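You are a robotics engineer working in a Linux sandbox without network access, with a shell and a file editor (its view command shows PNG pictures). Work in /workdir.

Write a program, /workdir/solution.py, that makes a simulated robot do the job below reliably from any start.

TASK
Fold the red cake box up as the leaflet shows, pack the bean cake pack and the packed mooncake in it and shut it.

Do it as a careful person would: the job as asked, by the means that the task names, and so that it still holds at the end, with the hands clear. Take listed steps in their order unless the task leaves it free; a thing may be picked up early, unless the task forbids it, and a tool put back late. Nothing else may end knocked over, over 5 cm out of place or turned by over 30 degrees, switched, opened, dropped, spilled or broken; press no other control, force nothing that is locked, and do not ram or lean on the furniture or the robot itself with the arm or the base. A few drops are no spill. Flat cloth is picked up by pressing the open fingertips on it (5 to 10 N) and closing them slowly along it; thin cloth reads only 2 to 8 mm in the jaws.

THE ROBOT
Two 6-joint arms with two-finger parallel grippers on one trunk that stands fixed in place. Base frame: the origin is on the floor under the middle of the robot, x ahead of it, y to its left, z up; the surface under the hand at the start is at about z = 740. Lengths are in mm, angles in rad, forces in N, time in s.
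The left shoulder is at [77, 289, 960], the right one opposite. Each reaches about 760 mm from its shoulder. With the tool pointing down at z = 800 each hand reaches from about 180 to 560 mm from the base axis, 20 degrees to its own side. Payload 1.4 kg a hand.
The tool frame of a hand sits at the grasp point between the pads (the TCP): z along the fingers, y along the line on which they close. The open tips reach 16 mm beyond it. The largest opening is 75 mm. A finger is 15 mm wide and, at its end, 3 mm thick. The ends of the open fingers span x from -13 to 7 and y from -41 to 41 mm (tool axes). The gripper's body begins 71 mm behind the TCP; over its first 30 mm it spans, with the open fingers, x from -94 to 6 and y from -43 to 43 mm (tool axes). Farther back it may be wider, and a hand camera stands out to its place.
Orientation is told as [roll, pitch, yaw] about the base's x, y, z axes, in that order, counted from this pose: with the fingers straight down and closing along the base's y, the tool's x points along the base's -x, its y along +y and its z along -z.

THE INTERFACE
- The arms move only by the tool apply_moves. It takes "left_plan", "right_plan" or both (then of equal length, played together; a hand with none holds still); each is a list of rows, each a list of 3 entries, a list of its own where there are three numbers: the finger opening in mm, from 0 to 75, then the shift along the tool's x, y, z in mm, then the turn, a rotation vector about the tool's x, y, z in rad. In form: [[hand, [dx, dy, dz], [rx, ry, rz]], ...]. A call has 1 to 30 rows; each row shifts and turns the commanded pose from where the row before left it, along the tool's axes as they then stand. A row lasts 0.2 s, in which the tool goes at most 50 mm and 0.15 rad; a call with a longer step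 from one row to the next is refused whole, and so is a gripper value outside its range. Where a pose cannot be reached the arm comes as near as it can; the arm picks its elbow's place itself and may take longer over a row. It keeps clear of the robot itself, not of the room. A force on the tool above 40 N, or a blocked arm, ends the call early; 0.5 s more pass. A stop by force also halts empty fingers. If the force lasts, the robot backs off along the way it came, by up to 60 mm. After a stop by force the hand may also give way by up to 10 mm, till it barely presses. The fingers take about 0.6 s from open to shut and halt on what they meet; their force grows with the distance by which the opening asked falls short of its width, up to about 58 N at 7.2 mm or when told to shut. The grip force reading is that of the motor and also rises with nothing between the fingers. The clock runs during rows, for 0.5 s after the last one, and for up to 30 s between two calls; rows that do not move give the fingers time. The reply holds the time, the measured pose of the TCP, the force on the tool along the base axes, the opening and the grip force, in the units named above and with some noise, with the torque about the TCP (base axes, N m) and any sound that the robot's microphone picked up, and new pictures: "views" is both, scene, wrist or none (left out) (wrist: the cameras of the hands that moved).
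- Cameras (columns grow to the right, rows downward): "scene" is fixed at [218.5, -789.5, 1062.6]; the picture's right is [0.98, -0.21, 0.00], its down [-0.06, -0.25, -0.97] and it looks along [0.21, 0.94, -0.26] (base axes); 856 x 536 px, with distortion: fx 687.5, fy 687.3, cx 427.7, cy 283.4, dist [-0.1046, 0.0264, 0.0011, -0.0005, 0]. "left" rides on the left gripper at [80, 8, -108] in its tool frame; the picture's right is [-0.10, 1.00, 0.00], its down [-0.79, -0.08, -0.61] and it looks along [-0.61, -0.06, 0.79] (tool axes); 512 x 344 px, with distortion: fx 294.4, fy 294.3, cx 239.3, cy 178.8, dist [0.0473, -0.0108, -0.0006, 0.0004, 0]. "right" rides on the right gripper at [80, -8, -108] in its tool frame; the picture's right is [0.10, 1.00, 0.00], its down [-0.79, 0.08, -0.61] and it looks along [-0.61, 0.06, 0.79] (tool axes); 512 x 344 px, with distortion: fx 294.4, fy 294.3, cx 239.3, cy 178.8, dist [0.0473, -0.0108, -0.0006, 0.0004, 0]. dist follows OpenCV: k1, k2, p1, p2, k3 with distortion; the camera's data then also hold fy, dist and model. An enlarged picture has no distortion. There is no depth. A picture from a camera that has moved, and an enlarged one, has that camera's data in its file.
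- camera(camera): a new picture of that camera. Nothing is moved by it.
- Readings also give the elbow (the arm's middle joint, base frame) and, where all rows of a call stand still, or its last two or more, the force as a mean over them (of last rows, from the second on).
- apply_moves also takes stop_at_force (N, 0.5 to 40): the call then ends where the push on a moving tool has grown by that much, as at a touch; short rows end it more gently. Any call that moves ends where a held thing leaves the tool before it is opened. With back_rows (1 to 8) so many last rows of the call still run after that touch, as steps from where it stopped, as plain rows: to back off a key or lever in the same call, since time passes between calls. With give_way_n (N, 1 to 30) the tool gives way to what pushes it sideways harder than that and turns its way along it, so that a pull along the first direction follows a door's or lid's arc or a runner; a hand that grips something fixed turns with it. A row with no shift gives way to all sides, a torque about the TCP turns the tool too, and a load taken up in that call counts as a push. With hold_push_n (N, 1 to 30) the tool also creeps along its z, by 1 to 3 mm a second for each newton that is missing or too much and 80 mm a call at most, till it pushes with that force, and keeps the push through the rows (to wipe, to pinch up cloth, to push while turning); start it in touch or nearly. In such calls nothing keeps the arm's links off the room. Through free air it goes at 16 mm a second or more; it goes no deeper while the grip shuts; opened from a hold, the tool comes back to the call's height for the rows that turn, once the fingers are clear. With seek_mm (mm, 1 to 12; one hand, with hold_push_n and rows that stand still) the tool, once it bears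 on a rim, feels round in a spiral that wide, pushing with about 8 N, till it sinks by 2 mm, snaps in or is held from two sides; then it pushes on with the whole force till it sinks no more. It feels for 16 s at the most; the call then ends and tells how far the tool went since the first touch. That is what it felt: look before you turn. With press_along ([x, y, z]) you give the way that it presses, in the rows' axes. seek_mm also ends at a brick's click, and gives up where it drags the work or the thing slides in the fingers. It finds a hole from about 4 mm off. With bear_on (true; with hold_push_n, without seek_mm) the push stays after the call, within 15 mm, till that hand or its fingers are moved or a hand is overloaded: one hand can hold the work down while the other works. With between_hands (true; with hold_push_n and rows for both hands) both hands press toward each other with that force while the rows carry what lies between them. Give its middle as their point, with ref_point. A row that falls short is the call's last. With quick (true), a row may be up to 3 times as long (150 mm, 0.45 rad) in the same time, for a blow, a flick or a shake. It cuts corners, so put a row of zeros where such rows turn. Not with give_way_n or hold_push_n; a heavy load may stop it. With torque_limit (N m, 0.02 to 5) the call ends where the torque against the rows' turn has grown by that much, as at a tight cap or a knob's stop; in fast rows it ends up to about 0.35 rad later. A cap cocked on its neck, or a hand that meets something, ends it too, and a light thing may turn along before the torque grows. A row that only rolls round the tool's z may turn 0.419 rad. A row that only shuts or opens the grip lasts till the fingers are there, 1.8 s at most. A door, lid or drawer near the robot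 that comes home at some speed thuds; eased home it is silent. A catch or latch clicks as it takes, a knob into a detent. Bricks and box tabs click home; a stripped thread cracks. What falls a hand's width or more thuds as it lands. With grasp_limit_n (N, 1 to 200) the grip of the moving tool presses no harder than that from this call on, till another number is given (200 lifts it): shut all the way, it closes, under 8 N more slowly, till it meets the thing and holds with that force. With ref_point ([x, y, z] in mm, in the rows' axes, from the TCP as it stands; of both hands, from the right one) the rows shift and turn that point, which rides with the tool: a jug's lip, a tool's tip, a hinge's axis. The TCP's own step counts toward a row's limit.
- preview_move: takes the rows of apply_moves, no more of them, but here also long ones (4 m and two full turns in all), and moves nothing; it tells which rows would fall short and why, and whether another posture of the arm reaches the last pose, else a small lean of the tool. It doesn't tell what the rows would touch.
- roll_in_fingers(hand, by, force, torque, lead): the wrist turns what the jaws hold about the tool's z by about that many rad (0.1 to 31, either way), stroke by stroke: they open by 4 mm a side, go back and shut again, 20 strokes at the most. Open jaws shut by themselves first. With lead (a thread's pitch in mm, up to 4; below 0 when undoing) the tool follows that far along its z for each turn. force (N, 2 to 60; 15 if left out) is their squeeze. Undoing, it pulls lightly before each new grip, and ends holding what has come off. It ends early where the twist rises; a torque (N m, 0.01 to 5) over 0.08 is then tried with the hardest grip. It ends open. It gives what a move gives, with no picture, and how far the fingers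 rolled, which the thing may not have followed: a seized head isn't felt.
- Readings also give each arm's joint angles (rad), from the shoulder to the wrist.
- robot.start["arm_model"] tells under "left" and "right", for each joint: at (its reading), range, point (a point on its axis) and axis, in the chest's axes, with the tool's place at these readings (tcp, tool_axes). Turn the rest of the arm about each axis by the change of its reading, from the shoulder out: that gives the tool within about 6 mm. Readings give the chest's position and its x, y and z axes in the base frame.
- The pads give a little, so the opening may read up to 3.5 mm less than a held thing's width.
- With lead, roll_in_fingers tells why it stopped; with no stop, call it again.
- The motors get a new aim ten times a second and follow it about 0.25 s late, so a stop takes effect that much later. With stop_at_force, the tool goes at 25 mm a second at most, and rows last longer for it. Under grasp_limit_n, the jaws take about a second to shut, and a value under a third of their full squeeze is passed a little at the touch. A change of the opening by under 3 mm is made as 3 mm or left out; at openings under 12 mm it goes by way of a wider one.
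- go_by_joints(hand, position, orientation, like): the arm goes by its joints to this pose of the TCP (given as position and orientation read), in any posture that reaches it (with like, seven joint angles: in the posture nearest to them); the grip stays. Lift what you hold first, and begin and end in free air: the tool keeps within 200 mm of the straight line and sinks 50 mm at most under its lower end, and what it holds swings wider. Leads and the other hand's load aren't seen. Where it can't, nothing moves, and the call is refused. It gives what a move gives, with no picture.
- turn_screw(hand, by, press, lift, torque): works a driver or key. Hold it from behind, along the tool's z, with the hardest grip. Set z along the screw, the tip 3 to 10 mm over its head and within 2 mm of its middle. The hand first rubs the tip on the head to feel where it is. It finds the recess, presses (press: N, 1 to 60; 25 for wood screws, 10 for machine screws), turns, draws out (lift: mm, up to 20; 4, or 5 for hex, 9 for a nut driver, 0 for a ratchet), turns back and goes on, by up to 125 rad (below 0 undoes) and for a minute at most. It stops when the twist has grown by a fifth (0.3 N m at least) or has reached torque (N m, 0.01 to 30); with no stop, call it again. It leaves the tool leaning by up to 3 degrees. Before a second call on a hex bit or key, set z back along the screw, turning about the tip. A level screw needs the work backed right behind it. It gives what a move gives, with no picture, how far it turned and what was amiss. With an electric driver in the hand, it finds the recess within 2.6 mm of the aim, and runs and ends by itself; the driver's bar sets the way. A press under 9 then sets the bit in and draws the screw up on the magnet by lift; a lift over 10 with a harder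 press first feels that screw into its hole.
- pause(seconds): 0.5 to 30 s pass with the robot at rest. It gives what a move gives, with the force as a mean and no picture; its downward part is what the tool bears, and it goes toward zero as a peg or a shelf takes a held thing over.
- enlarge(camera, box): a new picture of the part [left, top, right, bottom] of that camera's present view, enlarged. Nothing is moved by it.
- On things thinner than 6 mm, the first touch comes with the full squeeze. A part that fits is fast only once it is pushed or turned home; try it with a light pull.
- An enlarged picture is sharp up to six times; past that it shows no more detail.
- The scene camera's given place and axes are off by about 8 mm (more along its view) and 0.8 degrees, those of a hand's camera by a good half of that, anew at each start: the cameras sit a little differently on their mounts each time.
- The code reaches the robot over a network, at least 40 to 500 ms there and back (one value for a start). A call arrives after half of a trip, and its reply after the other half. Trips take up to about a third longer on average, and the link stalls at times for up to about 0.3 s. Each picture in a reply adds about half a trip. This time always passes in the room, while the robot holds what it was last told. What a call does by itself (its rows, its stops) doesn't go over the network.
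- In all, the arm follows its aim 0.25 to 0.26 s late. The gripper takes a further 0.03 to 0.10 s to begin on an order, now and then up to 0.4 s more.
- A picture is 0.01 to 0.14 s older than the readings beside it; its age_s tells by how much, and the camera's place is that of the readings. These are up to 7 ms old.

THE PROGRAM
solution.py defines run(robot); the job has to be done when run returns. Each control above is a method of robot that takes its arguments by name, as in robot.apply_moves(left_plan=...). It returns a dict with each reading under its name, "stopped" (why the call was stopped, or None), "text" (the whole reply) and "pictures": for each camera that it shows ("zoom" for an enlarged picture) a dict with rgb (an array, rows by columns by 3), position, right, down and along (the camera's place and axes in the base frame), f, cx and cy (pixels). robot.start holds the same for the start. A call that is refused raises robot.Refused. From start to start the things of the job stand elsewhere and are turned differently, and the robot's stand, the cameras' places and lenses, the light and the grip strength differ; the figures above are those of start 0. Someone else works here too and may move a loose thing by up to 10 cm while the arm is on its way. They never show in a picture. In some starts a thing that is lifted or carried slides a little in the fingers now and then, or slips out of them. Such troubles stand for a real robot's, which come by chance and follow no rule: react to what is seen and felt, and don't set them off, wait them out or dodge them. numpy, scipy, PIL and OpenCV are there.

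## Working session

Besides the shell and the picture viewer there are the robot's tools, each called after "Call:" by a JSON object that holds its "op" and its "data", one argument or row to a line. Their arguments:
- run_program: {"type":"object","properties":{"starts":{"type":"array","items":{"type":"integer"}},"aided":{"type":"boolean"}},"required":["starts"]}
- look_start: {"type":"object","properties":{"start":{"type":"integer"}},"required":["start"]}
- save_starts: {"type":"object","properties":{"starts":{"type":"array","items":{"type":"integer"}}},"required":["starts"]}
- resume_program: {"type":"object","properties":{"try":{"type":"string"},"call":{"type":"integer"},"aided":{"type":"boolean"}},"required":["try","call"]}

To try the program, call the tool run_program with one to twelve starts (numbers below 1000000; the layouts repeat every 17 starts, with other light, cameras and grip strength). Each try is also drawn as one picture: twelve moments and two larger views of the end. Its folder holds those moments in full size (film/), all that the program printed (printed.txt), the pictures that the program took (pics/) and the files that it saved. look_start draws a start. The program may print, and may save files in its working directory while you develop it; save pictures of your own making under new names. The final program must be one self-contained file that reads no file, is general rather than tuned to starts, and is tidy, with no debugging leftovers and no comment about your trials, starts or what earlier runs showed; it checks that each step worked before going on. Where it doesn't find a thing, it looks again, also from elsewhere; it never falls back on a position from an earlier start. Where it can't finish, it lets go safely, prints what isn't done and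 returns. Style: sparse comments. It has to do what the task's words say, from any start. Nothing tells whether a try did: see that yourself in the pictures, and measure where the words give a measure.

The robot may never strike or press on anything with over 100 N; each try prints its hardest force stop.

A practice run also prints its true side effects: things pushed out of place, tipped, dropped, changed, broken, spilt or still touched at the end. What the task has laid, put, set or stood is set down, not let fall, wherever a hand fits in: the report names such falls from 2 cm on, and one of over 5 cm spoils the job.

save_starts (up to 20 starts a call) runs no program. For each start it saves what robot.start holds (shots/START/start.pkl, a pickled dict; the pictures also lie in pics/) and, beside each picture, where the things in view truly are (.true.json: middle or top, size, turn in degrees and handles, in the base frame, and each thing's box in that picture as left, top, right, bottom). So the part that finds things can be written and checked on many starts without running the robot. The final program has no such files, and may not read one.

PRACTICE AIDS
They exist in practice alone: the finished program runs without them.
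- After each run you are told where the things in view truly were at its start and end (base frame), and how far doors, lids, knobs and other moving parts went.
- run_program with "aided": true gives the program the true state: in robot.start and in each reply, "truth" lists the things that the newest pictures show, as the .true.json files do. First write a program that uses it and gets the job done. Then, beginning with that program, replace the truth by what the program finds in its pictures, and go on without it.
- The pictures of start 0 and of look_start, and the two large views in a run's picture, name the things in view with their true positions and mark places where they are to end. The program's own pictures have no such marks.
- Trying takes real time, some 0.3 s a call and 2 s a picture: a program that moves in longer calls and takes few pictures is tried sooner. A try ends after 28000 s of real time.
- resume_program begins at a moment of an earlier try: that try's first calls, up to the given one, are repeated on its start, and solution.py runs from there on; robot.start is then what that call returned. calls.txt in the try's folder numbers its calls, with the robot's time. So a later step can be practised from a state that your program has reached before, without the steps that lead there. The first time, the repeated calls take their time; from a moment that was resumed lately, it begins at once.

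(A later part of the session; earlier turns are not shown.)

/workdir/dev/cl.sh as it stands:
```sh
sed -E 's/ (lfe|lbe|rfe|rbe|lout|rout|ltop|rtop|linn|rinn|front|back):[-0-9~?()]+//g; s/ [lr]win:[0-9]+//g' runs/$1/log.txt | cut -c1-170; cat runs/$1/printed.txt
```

```bash
cd /workdir && for s in 106 112 113; do echo == $s; sh dev/cl.sh 114_start$s | awk '/fold_tuck/{f=1} f'; done
```

```text
== 106
450 fold_tuck>let_go>look lr  597/795 [399  68   1] d[-14  -1  -1] lid:-3?(90)(92) 0s
458 bend_flaps>fold_tuck>look lr  648/830 [399  68   1] d[-13  -0  -0] tuck:43(90)(91) 3s
459    w crease_tuck>curl_tuck tuck:43 red [412, 68, 741]y-89t0 bean[415, 105, 753]y0t0 pack[416, 43, 754]y2t0
460    w crease_tuck>curl_tuck tuck:43 red [412, 68, 741]y-89t0 bean[415, 105, 753]y0t0 pack[416, 43, 754]y2t0
461 crease_tuck>curl_tuck>glance l  228/272 [403  69   1] d[-9  1 -0] tuck:43(90)(91) 0s
462    w crease_tuck>curl_tuck tuck:136 lid:20 red [411, 68, 741]y-89t0 bean[415, 105, 753]y0t0 pack[416, 43, 754]y2t0
463    w crease_tuck tuck:70 lid:5 red [411, 68, 741]y-89t0 bean[415, 105, 753]y0t0 pack[416, 43, 754]y2t0
464    w crease_tuck tuck:70 lid:5 red [411, 68, 741]y-89t0 bean[415, 105, 753]y0t0 pack[416, 43, 754]y2t0
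467 crease_tuck>look lr  759/951 [400  68   1] d[-11   0  -0] lid:9(5) tuck:69(90)(91) 4s
468    w close_lid>curl_tuck tuck:70 lid:5 red [411, 68, 741]y-89t0 bean[415, 105, 753]y0t0 pack[416, 43, 754]y2t0
469    w close_lid>curl_tuck tuck:70 lid:5 red [411, 68, 741]y-89t0 bean[415, 105, 753]y0t0 pack[416, 43, 754]y2t0
470 close_lid>curl_tuck>glance l  131/197 [402  67   1] d[-9 -1 -0] lid:9(5) tuck:70(90)(91) 0s
471    w close_lid>curl_tuck tuck:138 lid:18 red [409, 67, 741]y-89t0 bean[413, 105, 753]y1t0 pack[414, 42, 754]y2t0
472    w close_lid>press_lid lid:91 tuck:88 red [411, 68, 741]y-89t0 bean[414, 105, 753]y0t0 pack[415, 43, 754]y2t0
473    w close_lid>press_lid lid:91 tuck:89 red [411, 68, 741]y-89t0 bean[414, 105, 753]y0t0 pack[415, 43, 754]y2t0
476 close_lid>press_lid>look lr  695/860 [399  68   1] d[-12  -0  -0] lid:86(91) tuck:89~2~2 6s
calls 476 t 1068.3 real 1726
== 112
470 fold_tuck>let_go>look lr  474/675 [396  63   1] d[-15   4   1] lid:-4? tuck:3(97) 4s
478 bend_flaps>fold_tuck>look lr  531/721 [393  63   2] d[-15   5   2] tuck:44(97) 3s
479    w crease_tuck>curl_tuck tuck:45 lid:-3 red [408, 58, 741]y-90t0 bean[420, 98, 753]y175t0 pack[416, 30, 754]y0t0
480    w crease_tuck>curl_tuck tuck:45 lid:-3 red [408, 58, 741]y-90t0 bean[420, 98, 753]y175t0 pack[416, 30, 754]y0t0
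481 crease_tuck>curl_tuck>glance l  206/225 [395  63   1] d[-13   5   1] lid:-2 tuck:44(97) 0s
482    w crease_tuck>curl_tuck tuck:115 lid:27 red [411, 58, 741]y-90t0 bean[422, 98, 753]y175t0 pack[417, 30, 754]y0t0
483    w crease_tuck tuck:60 lid:11 red [411, 58, 741]y-90t0 bean[422, 98, 753]y175t0 pack[417, 30, 754]y0t0
484    w crease_tuck tuck:60 lid:11 red [411, 58, 741]y-90t0 bean[422, 98, 753]y175t0 pack[417, 30, 754]y0t0
487 crease_tuck>look lr  640/858 [398  65   1] d[-13   7   1] lid:15(11) tuck:59(97) 4s
488    w close_lid>curl_tuck tuck:60 lid:11 red [411, 58, 741]y-90t0 bean[422, 98, 753]y175t0 pack[417, 30, 754]y0t0
489    w close_lid>curl_tuck tuck:60 lid:11 red [411, 58, 741]y-90t0 bean[422, 98, 753]y175t0 pack[417, 30, 754]y0t0
490 close_lid>curl_tuck>glance l  135/194 [400  63   1] d[-11   5   1] lid:15(11) tuck:59(97) 0s
491    w close_lid>curl_tuck tuck:115 lid:29 red [417, 59, 741]y-92t0 bean[428, 99, 753]y174t0 pack[421, 31, 754]y0t0
492    w close_lid>press_lid tuck:88 lid:91 red [423, 60, 741]y-92t0 bean[435, 99, 753]y173t0 pack[427, 31, 754]y-1t0
493    w close_lid>press_lid lid:91 tuck:88 red [423, 60, 741]y-92t0 bean[435, 99, 753]y173t0 pack[427, 31, 754]y-1t0
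496 close_lid>press_lid>look lr  637/846 [410  65  -1] d[-13   5   1] lid:86(91) tuck:88~2~2(97) 5s
calls 496 t 1158.0 real 1958
== 113
416 fold_tuck>let_go>look lr  498/712 [401  73   4] d[-2  6  2] lid:-3? tuck:6(1)~2(97)(90) 2s
424 bend_flaps>fold_tuck>look lr  493/713 [400  73   4] d[-2  6  2] tuck:45(97)(90) 9s
425    w crease_tuck>curl_tuck tuck:44 lid:-3 red [402, 67, 741]y-88t0 bean[408, 104, 753]y177t0 pack[403, 42, 754]y93t0
426    w crease_tuck>curl_tuck tuck:44 lid:-3 red [402, 67, 741]y-88t0 bean[408, 104, 753]y177t0 pack[403, 42, 754]y93t0
427 crease_tuck>curl_tuck>glance l  262/295 [403  73   4] d[1 6 2] lid:-0(-3) tuck:44(97)(90) 0s
428    w crease_tuck>curl_tuck tuck:115 lid:29 red [407, 67, 741]y-89t0 bean[411, 104, 753]y177t0 pack[405, 42, 754]y92t0
429    w crease_tuck tuck:60 lid:11 red [407, 67, 741]y-89t0 bean[411, 104, 753]y177t0 pack[406, 42, 754]y92t0
430    w crease_tuck tuck:60 lid:11 red [407, 67, 741]y-89t0 bean[411, 104, 753]y177t0 pack[406, 42, 754]y92t0
433 crease_tuck>look lr  634/869 [406  76   2] d[-1  9  1] lid:15(11) tuck:59(97)(90) 4s
434    w close_lid>curl_tuck tuck:60 lid:11 red [407, 67, 741]y-89t0 bean[411, 104, 753]y177t0 pack[406, 42, 754]y92t0
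435    w close_lid>curl_tuck tuck:60 lid:11 red [407, 67, 741]y-89t0 bean[411, 104, 753]y177t0 pack[406, 42, 754]y92t0
436 close_lid>curl_tuck>glance l  136/193 [407  74   3] d[0 7 2] lid:15(11) tuck:59(97)(90) 0s
437    w close_lid>curl_tuck tuck:115 lid:29 red [414, 69, 741]y-90t0 bean[417, 106, 753]y176t0 pack[409, 44, 754]y91t0
438    w close_lid>press_lid tuck:88 lid:91 red [419, 70, 741]y-90t0 bean[423, 107, 753]y175t0 pack[414, 44, 754]y91t0
439    w close_lid>press_lid lid:91 tuck:88 red [419, 70, 741]y-90t0 bean[423, 107, 753]y175t0 pack[414, 44, 754]y91t0
442 close_lid>press_lid>look lr  657/894 [417  78   1] d[-2  8  1] lid:86(91) tuck:89~2(97)~2 6s
calls 442 t 964.8 real 1701
```

```bash
cd /workdir && for s in 106 112 113; do echo == $s; sed -E 's/ (lfe|lbe|rfe|rbe|lout|rout|ltop|rtop|linn|rinn|front):[-0-9~?()]+//g' runs/114_start$s/log.txt | awk '/fold_wing/{f=1} /fold_tuck/{f=0} f' | cut -c1-200; done; sed -n 1,110p dev/src/a_geom.py
```

```text
== 106
414 fold_wing>hold_box>look lr  355/460 [399  71   1] d[-12  -0  -1] back:89 lid:-3 lwin:-5? 0s
421 bend_flaps>fold_wing>look lr  394/532 [397  70   1] d[-14   0  -1] back:89 lid:-4 lwin:-5? rwin:89~5? 4s
424 bend_flaps>fold_wing>look lr  367/480 [398  70   2] d[-13  -0  -0] back:89 lid:-3 lwin:-5? rwin:87~4? 1s
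431 hold_box>let_go>look lr  612/783 [399  69   2] d[-12   0  -0] back:89? lid:-3? lwin:-5 rwin:88(92) 0s
437 fold_wing>hold_box>look lr  284/368 [398  70   2] d[-15   1  -0] back:89 lid:-3? lwin:-5? rwin:88(92) 0s
444 bend_flaps>fold_wing>look lr  306/450 [399  67   1] d[-14  -2  -1] back:89 lid:-4? lwin:95~3? rwin:87(92) 9s
== 112
410 fold_wing>hold_box>look lr  263/386 [398  65   2] d[-15   5   2] back:89 lid:-4 lwin:-7? 2s
417 bend_flaps>fold_wing>look lr  294/455 [397  63   2] d[-16   3   2] back:89 lid:-3 lwin:-7? rwin:80~12? 9s
420 bend_flaps>fold_wing>look lr  325/484 [397  63   2] d[-16   3   2] back:89 lid:-3 tuck:3? lwin:-7? rwin:75~9? 1s
423 bend_flaps>fold_wing>look lr  237/380 [397  64   2] d[-16   4   2] back:89 lid:-3 lwin:-7? rwin:76~9? 1s
426 bend_flaps>fold_wing>look lr  237/369 [397  63   2] d[-16   3   2] back:89 lid:-3? tuck:3? lwin:-7? rwin:78~7(91) 1s
434 bend_flaps>fold_wing>look lr  285/416 [396  67   2] d[-16   7   2] back:89 lid:-7 tuck:3? lwin:-7? rwin:106~4? 9s
437 bend_flaps>fold_wing>look lr  315/439 [396  66   2] d[-16   6   2] back:89 lid:-7 tuck:3? lwin:-7? rwin:105~3? 1s
444 hold_box>let_go>look lr  460/621 [395  65   2] d[-17   7   2] back:89? lid:-7? tuck:3 lwin:-7 rwin:105~2(97) 0s
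450 fold_wing>hold_box>look lr  263/358 [395  64   2] d[-16   6   2] back:89 lid:-7? tuck:3? lwin:-7? rwin:104~2(97) 0s
457 bend_flaps>fold_wing>look lr  296/450 [396  63   1] d[-16   5   1] back:89 lid:-4? tuck:3? lwin:86~6? rwin:104(97) 9s
460 bend_flaps>fold_wing>look lr  266/429 [397  64   1] d[-15   6   1] back:89 lid:-4? tuck:3? lwin:86~5? rwin:103(97) 1s
463 bend_flaps>fold_wing>look lr  258/391 [397  65   1] d[-15   7   1] back:89 lid:-4? tuck:3? lwin:91? rwin:103(97) 1s
== 113
367 fold_wing>hold_box>look lr  311/473 [400  69   3] d[-0  5  1] back:89 tuck:6? lwin:1 2s
374 bend_flaps>fold_wing>look lr  335/536 [398  69   4] d[-3  5  2] back:89 tuck:6? lwin:2 rwin:102~3? 8s
380 hold_box>let_go>look lr  455/659 [399  68   4] d[-1  5  1] back:89? tuck:6(1) lwin:2 rwin:101~2(90) 2s
386 fold_wing>hold_box>look lr  242/344 [400  69   4] d[-3  6  1] back:89 tuck:6? rwin:100~2(90) 0s
393 bend_flaps>fold_wing>look lr  277/444 [401  68   4] d[-2  5  2] back:89 tuck:6? lwin:83~9? rwin:100(90) 10s
396 bend_flaps>fold_wing>look lr  304/438 [401  70   3] d[-2  7  1] back:89 tuck:6? lwin:81~7? rwin:99(90) 1s
399 bend_flaps>fold_wing>look lr  256/401 [401  70   3] d[-2  7  1] back:89 tuck:6? lwin:81~6? rwin:99(90) 1s
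402 bend_flaps>fold_wing>look lr  245/348 [401  70   3] d[-2  7  1] back:89 tuck:6? lwin:82~6(90) rwin:99(90) 1s
410 bend_flaps>fold_wing>look lr  309/440 [400  71   3] d[-4  8  1] back:89 lid:-3? tuck:6? lwin:105~3? rwin:99(90) 4s
"""Folds the cake box, packs the bean cake pack and the mooncake in it and shuts it.

Poses are those of the fingertips in the box's frame: u from front wall to lid, v to the left, z up from the table.
Lengths are in mm, forces in N and, outside the kinematics, angles in degrees.
"""
import copy
import re
from collections import namedtuple
from contextlib import suppress
from typing import NamedTuple

import cv2
import numpy as np
from scipy.optimize import lsq_linear
from scipy.spatial.transform import Rotation

LEFT, RIGHT = 1, -1
HAND = {LEFT: 'left', RIGHT: 'right'}
TABLE = 740.0
UP = np.array([0, 0, 1.0])
DEG = np.pi / 180
FINGERS_DOWN = np.diag([-1.0, 1, -1])


class Trouble(Exception):
    pass


def frame(rotation=np.eye(3), origin=(0, 0, 0)):
    M = np.eye(4)
    M[:3, :3], M[:3, 3] = rotation, origin
    return M


def inv(M):
    return frame(M[:3, :3].T, -M[:3, :3].T @ M[:3, 3])


def apply(M, points):
    return np.asarray(points, float) @ M[:3, :3].T + M[:3, 3]


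def turn(vector):
    return cv2.Rodrigues(np.asarray(vector, float))[0]


def turn_of(R):
    return Rotation.from_matrix(R).as_rotvec()


def cos_sin(angle):
    return np.cos(angle * DEG), np.sin(angle * DEG)


def flat(x, y, yaw, z=TABLE):
    return frame(turn(yaw * DEG * UP), [x, y, z])


def xy_yaw(M):
    return np.array([M[0, 3], M[1, 3], np.arctan2(M[1, 0], M[0, 0]) / DEG])


def pose(u, v, z, yaw=0, pitch=0, roll=0):
    return frame(Rotation.from_euler('xyz', [roll, pitch, yaw], degrees=True).as_matrix() @ FINGERS_DOWN, [u, v, z])


def sided(s, u, v, z, yaw=0, pitch=0, roll=0):
    """A pose of the left hand, mirrored for the right one."""
    return pose(u, s * v, z, s * yaw, pitch, s * roll)


def rolled(s, place, roll, pitch):
    """The pads stay parallel to the box's sides while the wrist leans outward."""
    return frame(turn([-s * roll * DEG, 0, 0]), place) @ pose(0, 0, 0, 0, pitch)


def leaning(s, u, v, z, lean=30, yaw=-90):
    return sided(s, u, v, z, yaw, -lean)


def shift(M, u=0, v=0, z=0):
    return frame(origin=[u, v, z]) @ M


def between(A, B, t):
    return frame(A[:3, :3] @ turn(t * turn_of(A[:3, :3].T @ B[:3, :3])), A[:3, 3] + t * (B[:3, 3] - A[:3, 3]))


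def lookup(x, xs, rows):
    return [np.interp(x, xs, column) for column in np.array(rows, float).T]


def hinges(points, axes):
    """Twists (velocity at the origin, spin) of turns about these axes, as columns."""
    axes = np.atleast_2d(axes)
    return np.vstack([np.cross(points, axes).T, axes.T])


def slides(axes):
    return np.vstack([np.transpose(axes), np.zeros((3, len(axes)))])


# ---------------------------------------------------------------- the arms

JOINTS = [0, 1, 3, 4, 5, 6]
TIP = frame(origin=[-1, 0, 16])
STIFFNESS = np.array([80, 80, 80, 10, 10, 10.0])
LAG_UP = np.array([5, 10, 8, 7, 8, 6]) * 1e-3
LAG_DOWN = np.array([5, 16, 6, 10, 7, 7]) * 1e-3
```

```bash
cd /workdir && sed -n 110,225p dev/src/a_geom.py; sed -n 1,100p dev/src/e_items.py
```

```text
class Arm:
    def __init__(self, start, s):
        model = start['arm_model'][HAND[s]]
        chest = frame(np.array(start['chest axes']).T, start['chest position'])
        self.zero = np.array(model['at'])[JOINTS]
        self.range = np.array(model['range'])[JOINTS]
        self.points = apply(chest, model['point'])[JOINTS]
        axes = np.array(model['axis'])[JOINTS] @ chest[:3, :3].T
        self.axes = axes / np.linalg.norm(axes, axis=1)[:, None]
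        self.home = chest @ frame(Rotation.from_matrix(np.array(model['tool_axes']).T).as_matrix(), model['tcp'])

    def chain(self, q):
        """The tool's pose, and each joint's point and axis."""
        R, p, points, axes = np.eye(3), np.zeros(3), [], []
        for point, axis, angle in zip(self.points, self.axes, q - self.zero):
            points.append(R @ point + p)
            axes.append(R @ axis)
            R = R @ turn(axis * angle)
            p = points[-1] - R @ point
        return frame(R, p) @ self.home, np.array(points), np.array(axes)

    def tool(self, q):
        return self.chain(q)[0]

    def jacobian(self, q, at=TIP):
        M, points, axes = self.chain(q)
        M = M @ at
        return M, hinges(points - M[:3, 3], axes)

    def give(self, q, force):
        """How far the joints' aims must lead for the fingertips to push with this force."""
        return self.jacobian(q)[1][:3].T @ force / 1000 / STIFFNESS

    def solve(self, goal, q, force):
        """Joints that bring the fingertips to the goal; the orientation yields at the joints' limits."""
        give = self.give(q, force)
        low = self.range[:, 0] + 0.05 - np.minimum(give, 0) + [0, 0, 0.45, 0, 0, 0]
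        high = self.range[:, 1] - 0.05 - np.maximum(give, 0)
        q = np.clip(q, low, high)
        for _ in range(40):
            M, J = self.jacobian(q)
            J[3:] *= 30
            error = np.r_[goal[:3, 3] - M[:3, 3], 30 * turn_of(goal[:3, :3] @ M[:3, :3].T)]
            step = np.linalg.solve(J.T @ J + np.eye(6), J.T @ error)
            if (q + step < low).any() or (q + step > high).any():
                step = lsq_linear(np.vstack([J, np.eye(6)]), np.r_[error, np.zeros(6)], (low - q, high - q), method='bvls').x
            size = np.abs(step).max()
            q = q + step * 0.3 / max(size, 0.3)
            if size < 2e-5:
                break
        return q, np.linalg.norm(error[:3]), np.linalg.norm(error[3:]) / 30 / DEG


# ---------------------------------------------------------------- the box

def rectangle(u0, u1, v0, v1):
    return [(u0, v0), (u1, v0), (u1, v1), (u0, v1)]


class Panel:
    """A convex piece of the blank, creased along a line through `at`, across the direction `out`."""

    def __init__(self, parent, at, out, corners):
        self.parent, self.at, self.axis = parent, np.array([*at, 0.0]), np.array([out[1], -out[0], 0.0])
        p = np.array(corners, float)
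        e = np.roll(p, -1, 0) - p
        self.corners = p if np.sum(p[:, 0] * e[:, 1] - p[:, 1] * e[:, 0]) > 0 else p[::-1]
        self.edges = np.roll(self.corners, -1, 0) - self.corners
        self.normals = self.edges[:, ::-1] * [1, -1] / np.linalg.norm(self.edges, axis=1)[:, None]

    def beyond(self, points):
        return (points @ self.normals.T - (self.normals * self.corners).sum(1)).max(1)


def cut_blank():
    ear = np.array([(64.5, 85), (127, 85), (124.5, 115), (111, 140), (67.5, 140), (64.5, 137)])
    wing = np.array([(131, 77), (242.5, 77), (218.2, 133.4), (180, 133.4), (165, 124), (150, 112), (138, 98), (132, 86)])
    tuck = [(249.5, 72), (290, 72), (299.5, 68.7), (306.7, 61.7), (309.5, 52)]
    inner = np.array([(-58.5, 163.1), (58.5, 163.1), (55.5, 227.5), (-55.5, 227.5)])
    panels = {
        'base': Panel(None, (0, 0), (1, 0), rectangle(-61.5, 61.5, -88.2, 88.2)),
        'front': Panel('base', (-61.5, 0), (-1, 0), rectangle(-129.3, -61.5, -85, 85)),
        'back': Panel('base', (61.5, 0), (1, 0), rectangle(61.5, 129.6, -85, 85)),
        'lid': Panel('back', (129.6, 0), (1, 0), rectangle(129.6, 249.5, -77, 77)),
        'tuck': Panel('lid', (249.5, 0), (1, 0), tuck + [(u, -v) for u, v in tuck[::-1]]),
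    }
    for s, side in HAND.items():
        for name, parent, v, corners in (
                (' front ear', 'front', 85, ear * [-1, 1]), (' back ear', 'back', 85, ear), (' wing', 'lid', 77, wing),
                (' outer', 'base', 88.2, rectangle(-62.7, 62.7, 88.2, 156.3)),
                (' top', side + ' outer', 156.3, rectangle(-59, 59, 156.3, 163.1)), (' inner', side + ' top', 163.1, inner)):
            panels[side + name] = Panel(parent, (0, s * v), (0, s), np.array(corners) * [1, s])
    return panels


PANELS = cut_blank()
CREASES = list(PANELS)[1:]


def fold(angles, base=np.eye(4)):
    """For each panel, the map from the flat blank's middle plane to its place."""
    F = {'base': base @ frame(origin=1.5 * UP)}
    for name in CREASES:
        panel = PANELS[name]
        R = turn(panel.axis * angles.get(name, 0) * DEG)
        F[name] = F[panel.parent] @ frame(R, panel.at - R @ panel.at)
    return F


def spot(angles, name, u, v, w=0):
    """Where a point of the blank, w off its middle plane, stands with the creases at these angles."""
    return apply(fold(angles)[name], [u, v, w])


# ---------------------------------------------------------------- the cakes

def prism(outline, height):
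    return np.array([(x, y, z) for x, y in outline for z in (0, height)])


def patches(mask):
    opened = cv2.morphologyEx(np.uint8(mask), cv2.MORPH_OPEN, np.ones((3, 3)))
    return cv2.morphologyEx(opened, cv2.MORPH_CLOSE, np.ones((7, 7))) > 0


class Cake:
    """`width` is where the jaws take it, `period` the turn after which it looks the same."""

    def __init__(self, name, width, period, brown, *solids):
        self.name, self.width, self.period, self.brown, self.solids = name, width, period, brown, solids

    def outline(self, shot, camera, place):
        mask = np.zeros(shot.rgb.shape[:2], np.uint8)
        for solid in self.solids:
            pixels = shot.project(camera, apply(flat(*place), solid))
            cv2.fillConvexPoly(mask, cv2.convexHull(np.int32(16 * np.clip(pixels, -999, 999))), 1, shift=4)
        return mask

    def sightings(self, shot, camera, last):
        """Scores and places at which the cake's outline fits a patch of its colour. Glare and the fingers count as unknown."""
        r, g, b = np.moveaxis(shot.rgb, 2, 0)
        red, brown = is_red(shot.rgb), r - g > 0.42 * (r - b)
        warm = patches((r - b > 0.04 * (r + b) + 4) & (g - b > 0.025 * (r + g + 12)) & ~red)
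        own = patches(warm & (brown == self.brown))
        vote = np.float32(np.select([own, warm, red | (b - r > 0.08 * (r + b) + 4)], [1, 0.7, -1], 0))

        def cover(place):
            mask = self.outline(shot, camera, place)
            return cv2.mean(vote, mask)[0] * cv2.countNonZero(mask)

        seeds = [] if last is None else [last[:2]]
        for stats, centre in list(zip(*cv2.connectedComponentsWithStats(np.uint8(own))[2:]))[1:]:
            ray = camera[:3, :3] @ [*(centre - shot.centre) / shot.focal, 1]
            seed = (camera[:3, 3] + ray * (TABLE + 10 - camera[2, 3]) / min(ray[2], -0.01))[:2]
            area = self.outline(shot, camera, [*seed, 0]).sum()
            if ray[2] < -0.3 and (seed < [700, 300]).all() and area > 300 and 0.4 < stats[cv2.CC_STAT_AREA] / area < 2.6:
                seeds.append(seed)
        for seed in seeds:
            place = max((climb(cover, np.r_[seed, yaw]) for yaw in range(0, self.period, 45)), key=cover)
            mask = self.outline(shot, camera, place)
            ring = cv2.dilate(mask, np.ones((13, 13))) > cv2.dilate(mask, np.ones((5, 5)))
            corners, within = shot.project(camera, apply(flat(*place), self.solids[0])), warm & (mask > 0)
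            if not shot.inside(corners, -18).all() or within.sum() <= 100:
                continue
            if ((r - b) / (r + b + 12))[within].mean() > 0.1 and (brown[within].mean() > 0.33) == self.brown:
                yield vote[mask > 0].mean() - own[ring].mean(), place


def climb(score, place):
    best, steps = score(place), np.vstack([np.eye(3), -np.eye(3)]) * [1, 1, 2]
    for size in (8, 4, 2, 1, 0.5):
        for _ in range(12):
            value, trial = max(((score(p), p) for p in place + size * steps), key=lambda t: t[0])
            if value <= best:
                break
            best, place = value, trial
    return place


BEAN = Cake('bean cake pack', 48, 180, False, prism(rectangle(-37.5, 37.5, -24, 24), 20))
MOONCAKE = Cake('packed mooncake', 55, 90, True, prism(rectangle(-26.5, 26.5, -26.5, 26.5), 2),
                prism(22 * np.transpose(cos_sin(np.arange(0, 360, 30))), 18))
LEAN, GENTLE = 25, 6


def see_cake(rig, cake, shots):
    """Glare may hide a part of the cake, so a weaker match will do where it was last seen."""
    last = rig.cakes.get(cake)
    found = [(score + 0.33 * (last is not None and np.linalg.norm(place[:2] - last[:2]) < 25), place)
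             for shot in shots for score, place in cake.sightings(shot, rig.belief.camera(shot)[0], last)]
    score, place = max(found, key=lambda seen: seen[0], default=(0, None))
    if score > 0.7:
        rig.cakes[cake] = place
    return score > 0.7


def in_box(rig, cake):
    """The cake's place in the box's frame, or None if it lies outside."""
    place = offset_to(rig, rig.cakes[cake])
    return place if rig.locked and (np.abs(place[:2]) < [60, 80]).all() else None


def look_down(rig, x, y):
    """Beside the standing lid, the hand keeps to the front."""
    near_lid = [v > -200 for v in (rig.planned(RIGHT)[1, 3], y - rig.belief.place[1])]
    x = np.clip(x, 330, rig.belief.place[0] - 20 if rig.locked and near_lid[1] else 480)
    M = inv(rig.box) @ flat(x, y, 0) @ viewing(RIGHT, 0, 10, 0, (0, 0, 0), 320)
    via = [pose(-100, -200, M[2, 3], 0, 5)] if rig.locked and near_lid[0] != near_lid[1] else []
    rig.go({RIGHT: via + [Way(M, opening=75), Way()], LEFT: inv(rig.box) @ flat(330, 300, 0) @ pose(0, 0, 220, -30)})
    return rig.shoot([RIGHT])


def locate(rig, cake):
    last, box = [rig.cakes[cake][:2]] if cake in rig.cakes else [], rig.belief.place[:2]
```

```bash
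cd /workdir && cat dev/src/b_see.py
```

```text
# ---------------------------------------------------------------- seeing

def rim_samples():
    """Points along the panels' edges: panel, u, v, outward normal, and whether the card is cut there."""
    rows = []
    for k, (name, panel) in enumerate(PANELS.items()):
        joined = [p for n, p in PANELS.items() if p.parent == name or n == panel.parent]
        for corner, edge, normal in zip(panel.corners, panel.edges, panel.normals):
            count = int(np.linalg.norm(edge) / 4)
            for u, v in corner + (np.arange(count)[:, None] + 0.5) / max(count, 1) * edge:
                notch = name == 'front' and abs(v) < 15 and u < -100
                tab = abs(v) > 225 and 19 < abs(u) < 46
                if not notch and not tab:
                    rows.append([k, u, v, *normal, all(p.beyond(np.array([[u, v]]) + normal)[0] > 0 for p in joined)])
    return np.array(rows)


def face_samples():
    grid = np.mgrid[-130:310:16, -232:233:16].reshape(2, -1).T
    return np.array([[k, u, v] for k, panel in enumerate(PANELS.values()) for u, v in grid[panel.beyond(grid) < -4]])


RIM, FACE = rim_samples(), face_samples()


def placed(F, samples):
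    M = np.array(list(F.values()))[samples[:, 0].astype(int)]
    return np.einsum('nij,nj->ni', M[:, :3, :2], samples[:, 1:3]) + M[:, :3, 3]


def borne_by(crease):
    """Which panels move with this crease."""
    moved = {crease}
    for name, panel in PANELS.items():
        if panel.parent in moved:
            moved.add(name)
    return np.array([name in moved for name in PANELS])


def depth(F, eye, rays):
    """How far each ray goes till it meets the box."""
    nearest = np.full(len(rays), np.inf)
    for name, M in F.items():
        o, d = (eye - M[:3, 3]) @ M[:3, :3], rays @ M[:3, :3]
        t = -o[2] / (d[:, 2] + 1e-12)
        hit = (t > 0) & (PANELS[name].beyond(o[:2] + t[:, None] * d[:, :2]) < 0.8)
        nearest[hit] = np.minimum(nearest, t)[hit]
    return nearest


def redness(rgb):
    return (rgb[..., 0] - rgb[..., 1]) / (rgb[..., 0] + rgb[..., 1] + 12)


def is_red(rgb):
    return (redness(rgb) > 0.25) & (rgb[..., 1] - rgb[..., 2] < 0.14 * rgb[..., 0] + 4)


def is_hand(rgb):
    return (rgb.max(-1) < 95) & (redness(rgb) < 0.22) & (rgb[..., 2] - rgb[..., 0] < 0.2 * rgb[..., 2] + 4)


class Shot:
    """A picture of a hand's camera, with the readings that go with it."""

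    def __init__(self, reply, s, arm):
        picture, hand = reply['pictures'][HAND[s]], HAND[s]
        self.s, self.opening = s, reply[hand + '_opening']
        self.rgb = cv2.GaussianBlur(picture['rgb'].astype(np.float32), (0, 0), 0.7)
        self.focal, self.centre = np.array([picture['f'], picture['fy']]), np.array([picture['cx'], picture['cy']])
        self.dist = picture['dist']
        self.q, self.load = joints(reply, s), joint_load(reply, s, arm)

    def project(self, camera, points):
        p = (points - camera[:3, 3]) @ camera[:3, :3]
        x, y = (p[..., k] / np.maximum(p[..., 2], 1e-3) for k in (0, 1))
        r = np.minimum(x * x + y * y, 2)
        k1, k2, p1, p2, k3 = self.dist
        g = 1 + r * (k1 + r * (k2 + r * k3))
        bent = [x * g + 2 * p1 * x * y + p2 * (r + 2 * x * x), y * g + 2 * p2 * x * y + p1 * (r + 2 * y * y)]
        return np.stack(bent, -1) * self.focal + self.centre

    def inside(self, pixels, margin=3):
        return ((pixels > margin) & (pixels < np.array(self.rgb.shape[1::-1]) - 1 - margin)).all(-1)

    def colours(self, pixels):
        p = np.clip(pixels, -9, 9999).astype(np.float32).reshape(len(pixels), -1, 2)
        rgb = cv2.remap(self.rgb, p[..., 0], p[..., 1], cv2.INTER_LINEAR, borderMode=cv2.BORDER_REPLICATE)
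        return rgb.reshape(*pixels.shape[:-1], 3)

    def redmap(self, pixels):
        """1 on red, -1 on anything else, 0 where the picture doesn't tell."""
        rgb = self.colours(pixels)
        return np.where(is_red(rgb), 1, np.where(is_hand(rgb), 0, -1)) * self.inside(pixels)

    def rim(self, camera, F):
        """The edges that should show: the outline of the red, and the brown strips where the card is cut."""
        eye = camera[:3, 3]
        panel = RIM[:, 0].astype(int)
        M = np.array(list(F.values()))[panel]
        face = M[:, :3, 2] * np.sign(((eye - M[:, :3, 3]) * M[:, :3, 2]).sum(1))[:, None]
        middle, out = placed(F, RIM), np.einsum('nij,nj->ni', M[:, :3, :2], RIM[:, 3:5])
        keep = self.inside(self.project(camera, middle), 5) & ((middle - eye) @ camera[:3, 2] > 20)
        panel, face, middle, out, cut = panel[keep], face[keep], middle[keep], out[keep], RIM[keep, 5] > 0
        distance = np.linalg.norm(middle - eye, axis=1)
        ray = (middle - eye) / distance[:, None]
        across = np.cross(ray, np.cross(face, out))
        across *= (np.sign((across * out).sum(1)) / np.linalg.norm(across, axis=1))[:, None]
        probe = across * np.maximum(3.5 / self.focal[0], 3.5 / distance)[:, None]
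        outside, within, here = depth(F, eye, np.vstack([ray + probe, ray - probe, ray])).reshape(3, -1)
        outline = np.isinf(outside) & np.isfinite(within)
        width = -3 * (ray * out).sum(1) * self.focal[0] / distance
        strip = cut & (width > np.where(outline, 2.1, 1.3)) & (here > distance - 2) & (outside > distance - 4)
        keep = outline | strip
        points = (middle + 1.5 * face * ~strip[:, None])[keep]
        pixels = self.project(camera, points)
        along = self.project(camera, points + np.cross(face, out)[keep]) - pixels
        normal = along[:, ::-1] * [1, -1] / np.linalg.norm(along, axis=1)[:, None]
        normal *= np.sign(((self.project(camera, points + across[keep]) - pixels) * normal).sum(1))[:, None]
        return panel[keep], points, pixels, normal, np.where(strip, width, 0)[keep]

    def find(self, pixels, normal, width, reach):
        """Offsets along the normals to the nearest edge of red, or to the nearest cut edge where width is given."""
        pad = 16
        steps = np.arange(-2 * np.ceil(np.max(reach)) - pad, 2 * np.ceil(np.max(reach)) + pad + 1) / 2
        rgb = self.colours(pixels[:, None] + steps[None, :, None] * normal[:, None])
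        red, hand, ratio, level = is_red(rgb), is_hand(rgb), redness(rgb), rgb[..., 0] - rgb[..., 1]
        brown = (rgb[..., 1] - rgb[..., 2]) / (rgb[..., 0] + rgb[..., 1] + 12)
        rows, mid = np.arange(len(pixels))[:, None], np.arange(pad, len(steps) - pad)[None]
        gap = np.clip(np.round(width + 3), 6, pad - 2).astype(int)[:, None]
        strip = width[:, None] > 0

        def strength(at):
            ridge = sum(brown[rows, at + k * (gap // 4)] - brown[rows, at + k * gap] for k in (-1, 1))
            return np.where(strip, ridge, level[rows, at - 1] - level[rows, at + 1])

        before, peak, after = strength(mid - 1), strength(mid), strength(mid + 1)
        ends = (ratio[rows, mid + gap] < 0.15) & ~hand[rows, mid + gap]
        ends &= peak > 0.17 * (level[rows, mid - gap] - level[rows, mid + gap])
        stands_out = brown[rows, mid] - np.maximum(brown[rows, mid - gap], brown[rows, mid + gap]) > 0.022
        stands_out &= (peak > 0.06) & (rgb[rows, mid, 0] > rgb[rows, mid, 1])
        good = np.where(strip, stands_out, red[rows, mid - gap] & ends) & (peak >= before) & (peak > after)
        good &= np.abs(steps[mid]) <= np.reshape(reach, (-1, 1))
        best = rows, np.where(good, np.abs(steps[mid]), 1e9).argmin(1)[:, None]
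        offset = steps[best[1] + pad] + 0.25 * (before - after)[best] / ((before - 2 * peak + after)[best] - 1e-9)
        centre = len(steps) // 2
        return offset[:, 0], good.any(1), hand[:, centre - 7] | hand[:, centre + 7]


def joints(reply, s):
    return np.array(reply[HAND[s] + '_joint angles'])[JOINTS]


def joint_load(reply, s, arm):
    wrench = np.r_[np.array(reply[HAND[s] + '_force']) / 1000, reply[HAND[s] + '_wrist_torque']]
    return -arm.jacobian(joints(reply, s), np.eye(4))[1].T @ wrench


def read_pose(reply, s):
    R = Rotation.from_euler('xyz', reply[HAND[s] + '_orientation']).as_matrix()
    return frame(R @ FINGERS_DOWN, reply[HAND[s] + '_position'])


def fingertip_pixel(brightness, near):
    corner = np.round(near).astype(int) - [40, 36]
    window = brightness[corner[1]:corner[1] + 84, corner[0]:corner[0] + 80]
    window = cv2.resize(window, None, fx=4, fy=4, interpolation=cv2.INTER_CUBIC)
    dark, light = np.percentile(window, [3, 70])
    for _ in range(2):
        labels = cv2.connectedComponents((window < (dark + light) / 2).astype(np.uint8))[1]
        y, x = np.nonzero(labels == np.bincount(labels[-1], minlength=2)[1:].argmax() + 1)
        if len(y) < 200 or y.min() < 20 or y.min() > len(window) - 30:
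            raise Trouble('the fingertips do not show in the pictures')
        top, column = y.min(), x[(y >= y.min() + 4) & (y < y.min() + 12)].mean()
        strip = window[:, max(int(column) - 3, 0):int(column) + 4]
        dark, light = np.median(strip[top + 16:top + 28]), np.median(strip[top - 20:top - 8])
    return corner + np.array([column + 0.5, top]) / 4 - 0.5


# An arm's errors: joint offsets, sag, yield under load, the offsets' local part, its foot and its camera's mount.
ARM_MEAN = np.r_[np.zeros(6), 0, 0.06, 0.02, 0.12, 0.03, 0, np.array([-1.5, -1, -0.7, -4.5, -8, -8]) * 1e-3, np.zeros(18)]
LOCAL_SD = np.array([0.1, 0.1, 0.12, 0.25, 0.25, 0.25]) * DEG
ARM_SD = np.r_[np.full(6, 2 * DEG), np.full(6, 0.05), np.array([1, 0.7, 0.7, 2, 3, 4]) * 1e-3, LOCAL_SD,
               4, 4, 4, np.full(3, 0.6 * DEG), 4, 4, 8, np.full(3, 0.6 * DEG)]
ARM = {LEFT: np.arange(36), RIGHT: np.arange(36, 72)}
BOX = np.arange(72, 78)
PLACE, TILT, HEEL = BOX[[0, 1, 5]], BOX[4], np.array([61.5, 0, 0])
CREASE = {name: 78 + k for k, name in enumerate(CREASES)}


Fit = namedtuple('Fit', 'score share x P guess amiss')


class Belief:
    """A Kalman estimate of the arms' errors, the box's place and the angles of its creases."""

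    def __init__(self, start):
        self.arms = {s: Arm(start, s) for s in HAND}
        self.mounts, self.fixed, self.last_q = {}, set(), {s: joints(start, s) for s in HAND}
        for s, hand in HAND.items():
            picture = start['pictures'][hand]
            axes = Rotation.from_matrix(np.array([picture[k] for k in ('right', 'down', 'along')]).T).as_matrix()
            self.mounts[s] = inv(read_pose(start, s)) @ frame(axes, picture['position'])
        self.x = np.r_[ARM_MEAN, ARM_MEAN, np.zeros(6 + len(CREASES))]
        self.P = np.diag(np.r_[ARM_SD, ARM_SD, 20, 20, 0.2, 0.05, 0.05, 8, np.full(len(CREASES), 0.1)] ** 2)

    def __getitem__(self, crease):
        return self.x[CREASE[crease]]

    def sd(self, crease):
        return np.sqrt(self.P[CREASE[crease], CREASE[crease]])

    @property
    def place(self):
        return self.x[PLACE]

    def reset(self, index, mean, sd):
        self.x[index] = mean
        self.P[index, :] = self.P[:, index] = 0
        self.P[index, index] = np.square(sd)

    def expect(self, creases):
        for name, (mean, sd) in creases.items():
            if name not in self.fixed:
                self.reset(CREASE[name], mean, sd)

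    def fix(self, creases):
        self.expect({name: (angle, 0.3) for name, angle in creases.items()})
        self.fixed |= set(creases)

    def doubt(self, degrees, *creases):
        """These creases, if bent, may have given a little."""
        self.expect({name: (self[name], max(degrees, self.sd(name))) for name in creases if abs(self[name]) > 3})

    def loosen(self, mm, tilt):
        """The box may have moved by about so much, and may be tilted."""
        angles = [k for name, k in CREASE.items() if name not in self.fixed]
        self.P[PLACE, PLACE] += np.square([mm, mm, 0.35 * mm])
        self.P[angles, angles] += (0.25 * tilt) ** 2
        self.reset(BOX[2:5], 0, [1.5 * tilt, tilt, tilt])

    def moved(self, place, mm):
        self.x[PLACE] = place
        self.loosen(mm, 0.3)

    def nearness(self, s, q):
        return np.exp(-np.linalg.norm(q - self.last_q[s]) / 0.8)

    def tool(self, s, q, load=0, x=None):
        """The tool's true pose at these joint readings, and its twists by the arm's errors."""
        offset, sag, give, local, foot = (self.x if x is None else x)[ARM[s][:30]].reshape(5, 6)
        arm = self.arms[s]
        M, points, axes = arm.chain(q)
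        lever = (np.cross(apply(M, [-44, 0, -100]) - points, -UP) * axes).sum(1) / 1000
        M, points, axes = arm.chain(q + offset + sag * lever + give * load + local * self.nearness(s, q))
        R, G = turn(foot[3:]), hinges(points, axes)
        twists = np.hstack([G, G * lever, G * load, G, slides(np.eye(3)), hinges(points[0], np.eye(3))])
        return frame(R, foot[:3] + points[0] - R @ points[0]) @ M, twists

    def camera(self, shot, x=None):
        x = self.x if x is None else x
        M, twists = self.tool(shot.s, shot.q, shot.load, x)
        mount = x[ARM[shot.s][30:]]
        C = M @ self.mounts[shot.s] @ frame(turn(mount[3:]), mount[:3])
        G = np.zeros((6, len(x)))
        G[:, ARM[shot.s]] = np.hstack([twists, slides(C[:3, :3].T), hinges(C[:3, 3], C[:3, :3].T)])
        return C, G

    def panels(self, x=None):
        x = self.x if x is None else x
        u, v, z, roll, pitch, yaw = x[BOX]
        R = turn([roll * DEG, pitch * DEG, 0])
        return fold({name: x[k] for name, k in CREASE.items()}, flat(u, v, yaw, TABLE + z) @ frame(R, HEEL - R @ HEEL))

    def panel_twists(self, F):
        B = F['base']
        G = {'base': np.zeros((6, len(self.x)))}
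        G['base'][:, BOX] = np.hstack([slides(np.eye(3)), hinges(apply(B, HEEL), B[:3, :2].T) * DEG, hinges(B[:3, 3], UP) * DEG])
        for name, k in CREASE.items():
            panel = PANELS[name]
            G[name] = G[panel.parent].copy()
            G[name][:, [k]] = hinges(apply(F[name], panel.at), F[name][:3, :3] @ panel.axis) * DEG
        return np.array(list(G.values()))

    def see_fingertips(self, shots):
        """Where the open fingertips stand in these pictures of one hand tells how its camera sits."""
        shot = shots[0]
        index = ARM[shot.s][30:]
        brightness = np.percentile([s.rgb.max(2) for s in shots], 80, axis=0).astype(np.float32)
        tips = np.array([[6, side * (shot.opening / 2 + 1.5), 16] for side in (-1, 1)])

        def pixels(mount):
            return shot.project(self.mounts[shot.s] @ frame(turn(mount[3:]), mount[:3]), tips).ravel()

        seen = np.concatenate([fingertip_pixel(brightness, near) for near in pixels(np.zeros(6)).reshape(2, 2)])
        x, H = self.x, np.zeros((4, len(self.x)))
        for _ in range(4):
            H[:, index] = np.transpose([pixels(x[index] + step) - pixels(x[index]) for step in np.eye(6) * 1e-3]) * 1e3
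            gain = self.P @ H.T @ np.linalg.inv(H @ self.P @ H.T + 0.7 * np.eye(4))
            x = self.x + gain @ (seen - pixels(x[index]) + H @ (x - self.x))
        self.x, self.P = x, self.P - gain @ H @ self.P

    def refine(self, shots, x, reaches):
        """Draws the model's edges onto the pictures' edges, searching less widely each round."""
        prior = np.linalg.inv(self.P)
        for limit in reaches:
            F = self.panels(x)
            twists, parts = self.panel_twists(F), []
            for shot in shots:
                C, G = self.camera(shot, x)
                panel, points, pixels, normal, width = shot.rim(C, F)
                if len(panel):
                    g = np.stack([((shot.project(C, points + e / 10) - pixels) * normal).sum(1) * 10 for e in np.eye(3)], 1)
                    J = np.einsum('ni,nij->nj', np.c_[g, np.cross(points, g)], twists[panel] - G)
                    reach = np.clip(3 * np.sqrt((J @ self.P * J).sum(1)), min(4, limit), limit)
                    offset, found, _ = shot.find(pixels, normal, width, reach)
                    parts.append(np.c_[offset, reach, 1 + np.linalg.norm(g, axis=1), J][found])
            data = np.vstack(parts + [np.zeros((0, 3 + len(x)))])
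            (offset, reach, noise), J, step = data[:, :3].T, data[:, 3:], np.zeros(len(x))
            for _ in range(6):
                weight = (1 + ((offset - J @ step) / (0.35 * reach)) ** 2) ** -2 / np.maximum(noise, reach / 3) ** 2
                information = prior + J.T @ (J * weight[:, None])
                step = np.linalg.solve(information, J.T @ (weight * offset) + prior @ (self.x - x))
            x = x + step
        return x, information

    def support(self, shots, x):
        """For each panel: how many edge samples the pictures bear out, how many should show, and a score."""
        F, count = self.panels(x), len(PANELS)
        faces, hits, due, amiss = placed(F, FACE), np.zeros(count), np.zeros(count), np.zeros(count)
        for shot in shots:
            C = self.camera(shot, x)[0]
            panel, _, pixels, normal, width = shot.rim(C, F)
            if len(panel):
                offset, found, hidden = shot.find(pixels, normal, width, 4)
                hits += np.bincount(panel, found * np.exp(-offset ** 2 / 12), count)
                due += np.bincount(panel, found | ~hidden, count)
            amiss += np.bincount(FACE[:, 0], shot.redmap(shot.project(C, faces)) < 0, count)
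        return hits, due, hits - 0.25 * due - amiss

    def scan_crease(self, shots, x, name):
        k, sd = CREASE[name], self.sd(name)
        low, high = np.clip(self.x[k] + np.array([-2.6, 2.6]) * sd, -45, 93 if name == 'lid' else 180)
        angles = np.arange(low, high, 1.2 if name in ('back', 'lid') else 2.5)
        trials = np.tile(x, (len(angles) + 1, 1))
        trials[1:, k] = angles
        scores = [self.support(shots, trial)[2].sum() - 0.7 * ((trial[k] - self.x[k]) / sd) ** 2 for trial in trials]
        return trials[np.argmax(scores)]

    def scan_place(self, shots, mm, degrees):
        """The place nearby at which the box covers red and has none around it."""
        F = self.panels()
        faces, halo = placed(F, FACE), placed(F, np.c_[RIM[::2, 0], RIM[::2, 1:3] + 12 * RIM[::2, 3:5]])
        views = []
        for shot in shots:
            C = self.camera(shot)[0]
            clear = halo[np.isinf(depth(F, C[:3, 3], halo - C[:3, 3]))]
            views.append((shot, C, np.vstack([faces[::2], clear]), np.r_[np.ones(len(faces[::2])), -np.ones(len(clear))]))
        here = best = self.place
        while mm > 8:
            grid = np.mgrid[-mm:mm:15j, -mm:mm:15j, 0:0:1j].reshape(3, -1).T + [*best[:2], 0]
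            scores = []
            for yaw in best[2] + np.linspace(-degrees, degrees, 13):
                total = 0
                for shot, C, points, sign in views:
                    turned = apply(flat(0, 0, yaw) @ inv(flat(*here)), points)
                    total = total + np.minimum(shot.redmap(shot.project(C, turned + grid[:, None])) * sign, 0.4).sum(1)
                scores.append((total.max(), *grid[total.argmax(), :2], yaw))
            best, mm, degrees = np.array(max(scores)[1:]), mm / 4, degrees / 4
        return best

    def variant(self):
        other = copy.copy(self)
        other.x, other.P = self.x.copy(), self.P.copy()
        return other

    def guesses(self, search, otherwise):
        """The box as expected, with its creases otherwise, or tipped back onto its lid."""
        guesses = [self]
        if otherwise:
            guesses.append(self.variant())
            guesses[-1].expect(otherwise)
        elif search and 8 < self['back'] < 55:
            guesses.append(self.variant())
            guesses[-1].reset([TILT, CREASE['back']], self['back'], 8)
            guesses[-1].P[TILT, CREASE['back']] = guesses[-1].P[CREASE['back'], TILT] = 55
        return guesses

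    def shoved(self, shots, search):
        other = self.variant()
        other.reset(PLACE, self.scan_place(shots, *search), [15, 15, 5])
        return other

    def fit(self, shots):
        unsure = [name for name in CREASES if self.sd(name) > 4]
        x, information = self.refine(shots, self.x, (28, 22, 16, 11, 7, 5, 3, 3))
        for _ in range(2 if unsure else 0):
            for name in unsure:
                x = self.scan_crease(shots, x, name)
            x, information = self.refine(shots, x, (9, 6, 4, 3, 3))
        hits, due, score = self.support(shots, x)
        amiss = [name for name in CREASES if name not in {*unsure, *self.fixed} and (hits - 0.6 * due) @ borne_by(name) < -5]
        return Fit(score.sum(), hits.sum() / max(due.sum(), 50), x, np.linalg.inv(information), self, amiss)

    def see(self, shots, search=None, otherwise=None):
        """Takes in these pictures, if the model can be made to match them."""
        for shot in shots:
            local, keep = ARM[shot.s][18:24], 0.85 * self.nearness(shot.s, shot.q)
            self.x[local] *= keep
            self.P[local, :] *= keep
            self.P[:, local] *= keep
            self.P[local, local] += (1 - keep ** 2) * LOCAL_SD ** 2
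            self.last_q[shot.s] = shot.q
        guesses, fits = self.guesses(search, otherwise), []
        for shoved in (False, True)[:1 + bool(search)]:
            for k, guess in enumerate(guesses):
                if k and otherwise and not shoved or all(fit.share < 0.7 for fit in fits):
                    fits.append((guess.shoved(shots, search) if shoved else guess).fit(shots))
        best = max(fits, key=lambda fit: fit.score)
        if search and best.amiss:
            guess = best.guess.variant()
            guess.expect({name: (guess[name], 12) for name in best.amiss})
            other = guess.fit(shots)
            best = other if other.score > best.score + 8 else best
        if best.share > 0.5:
            self.x, self.P = best.x, best.P
        return best.share > 0.5

    def find_blank(self, shots):
        """Starts from the largest red patch on the table's plane."""
        grid = np.dstack([*np.mgrid[0:900:8, -700:700:8], np.full((113, 175), TABLE)])
        votes = sum(shot.redmap(shot.project(self.camera(shot)[0], grid)) for shot in shots)
        count, labels, stats, _ = cv2.connectedComponentsWithStats((votes > 0).astype(np.uint8))
        if count < 2:
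            return False
        self.x[BOX[:2]] = grid[labels == 1 + stats[1:, cv2.CC_STAT_AREA].argmax()].mean(0)[:2] - [50, 0]
        return self.see(shots, search=(100, 60))
```

```bash
cd /workdir && python3 - <<'E'
import glob,re
for f in sorted(glob.glob('runs/*/log.txt')):
    if int(f[5:8])<92: continue
    L=open(f).read().split('\n')
    if not any('fold_wing' in l for l in L): continue
    out=[];prev=None
    for i,l in enumerate(L):
        if 'fold_wing>look' in l and 'hold_box' not in l or ('let_go>look' in l and out):
            g=[m for m in re.findall(r'([lr]win:[-0-9~?()]+)',l) if not re.match(r'.win:-?\d(\D|$)',m)]
            out.append(l.split()[0]+('W' if 'fold_wing>look' in l else 'g')+' '+' '.join(g))
        if 'fold_tuck>look' in l: break
    print(f[5:-8],' | '.join(out).replace('win',''))
E
```

```text
098_start19 409W r:97~3? | 415g r:96(90) | 428W l:87~7? r:95(90) | 431W l:84~5? r:94(90) | 434W l:95? r:94(90) | 441g l:95(91) r:94(90)
107_start37 364W r:103~3? | 370g r:100~2(92) | 383W l:86~6? r:98(92) | 386W l:86~4? r:98(92) | 389W l:87~4(92) r:98(92) | 396g l:88~3(92) r:97(92)
107_start40 386W r:99~3? | 392g r:98(91) | 405W l:88~6? r:97(91) | 408W l:86~5? r:97(91) | 411W l:87~5? r:96(91) | 414W l:87~4(90) r:96(91) | 421g l:87~3(90) r:97(91)
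107_start41 425W r:95~3? | 431g r:93 | 444W l:96~3? r:90 | 450g l:97(91) r:90
107_start43 432W r:95~3? | 438g r:97(91) | 451W l:95~3? r:96(91) | 457g l:95(90) r:96(91)
107_start44 535W r:99~3? | 541g r:98(90) | 554W l:97~3(90) r:97(90) | 560g l:97(90) r:97(90)
107_start46 428W r:100~3? | 434g r:99~2(91) | 447W l:97~3? r:97(91) | 453g l:99(93) r:97(91)
108_start47 394W r:89? | 400g r:89(86) | 413W l:91? r:89(86) | 419g l:91 r:89(86)
108_start49 451W r:100~3? | 457g r:98(90) | 470W l:98~3? r:97(90) | 476g l:97(90) r:97(90)
108_start50 464W r:89~5? | 467W r:88~3? | 474g r:85(91) | 487W l:97~3? r:85(91) | 493g l:98(89) r:84(91)
108_start51 374W r:97~2? | 380g r:95(88) | 393W l:87~5? r:94(88) | 396W l:88~4? r:94(88) | 403g l:88~2(90) r:94(88)
108_start52 394W r:89~5? | 397W r:88~4? | 404g r:85~2(91) | 417W l:98~3? r:85(91) | 423g l:98(90) r:85(91)
108_start55 461W r:98~3? | 467g r:98(91) | 480W l:96~3? r:97(91) | 486g l:96(90) r:97(91)
108_start59 432W r:102~3? | 438g r:100(93) | 451W l:94~4? r:99(93) | 457g l:90~2 r:99(93)
108_start61 397W r:99~3? | 403g r:97~2(90) | 416W l:78~17? r:96(90) | 419W l:80~11? r:95(90) | 422W l:80~10? r:95(90) | 425W l:81~8(91) r:95(90) | 433W l:107~3? r:95(90) | 439g l:105~2(98) r:94(90)
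114_start106 421W r:89~5? | 424W r:87~4? | 431g r:88(92) | 444W l:95~3? r:87(92) | 450g l:96(90) r:87(92)
114_start112 417W r:80~12? | 420W r:75~9? | 423W r:76~9? | 426W r:78~7(91) | 434W r:106~4? | 437W r:105~3? | 444g r:105~2(97) | 457W l:86~6? r:104(97) | 460W l:86~5? r:103(97) | 463W l:91? r:103(97) | 470g l:91 r:103(97)
114_start113 374W r:102~3? | 380g r:101~2(90) | 393W l:83~9? r:100(90) | 396W l:81~7? r:99(90) | 399W l:81~6? r:99(90) | 402W l:82~6(90) r:99(90) | 410W l:105~3? r:99(90) | 416g l:103~2(97) r:99(90)
```

```bash
cd /workdir; python3 - <<'E'
import glob,cv2,numpy as np,os
fs=sorted(f for f in glob.glob('runs/113_start106/pics/*.png'))[-14:]
fs=[f for f in fs]
ims=[]
for f in fs:
    im=cv2.imread(f)
    im=cv2.resize(im,(400,269))
    cv2.putText(im,os.path.basename(f)[:-4],(5,20),0,0.6,(0,255,255),2)
    ims.append(im)
while len(ims)%4: ims.append(np.zeros_like(ims[0]))
cv2.imwrite('/tmp/m.png',np.vstack([np.hstack(ims[i:i+4]) for i in range(0,len(ims),4)]))
E
```

```text
(no output)
```

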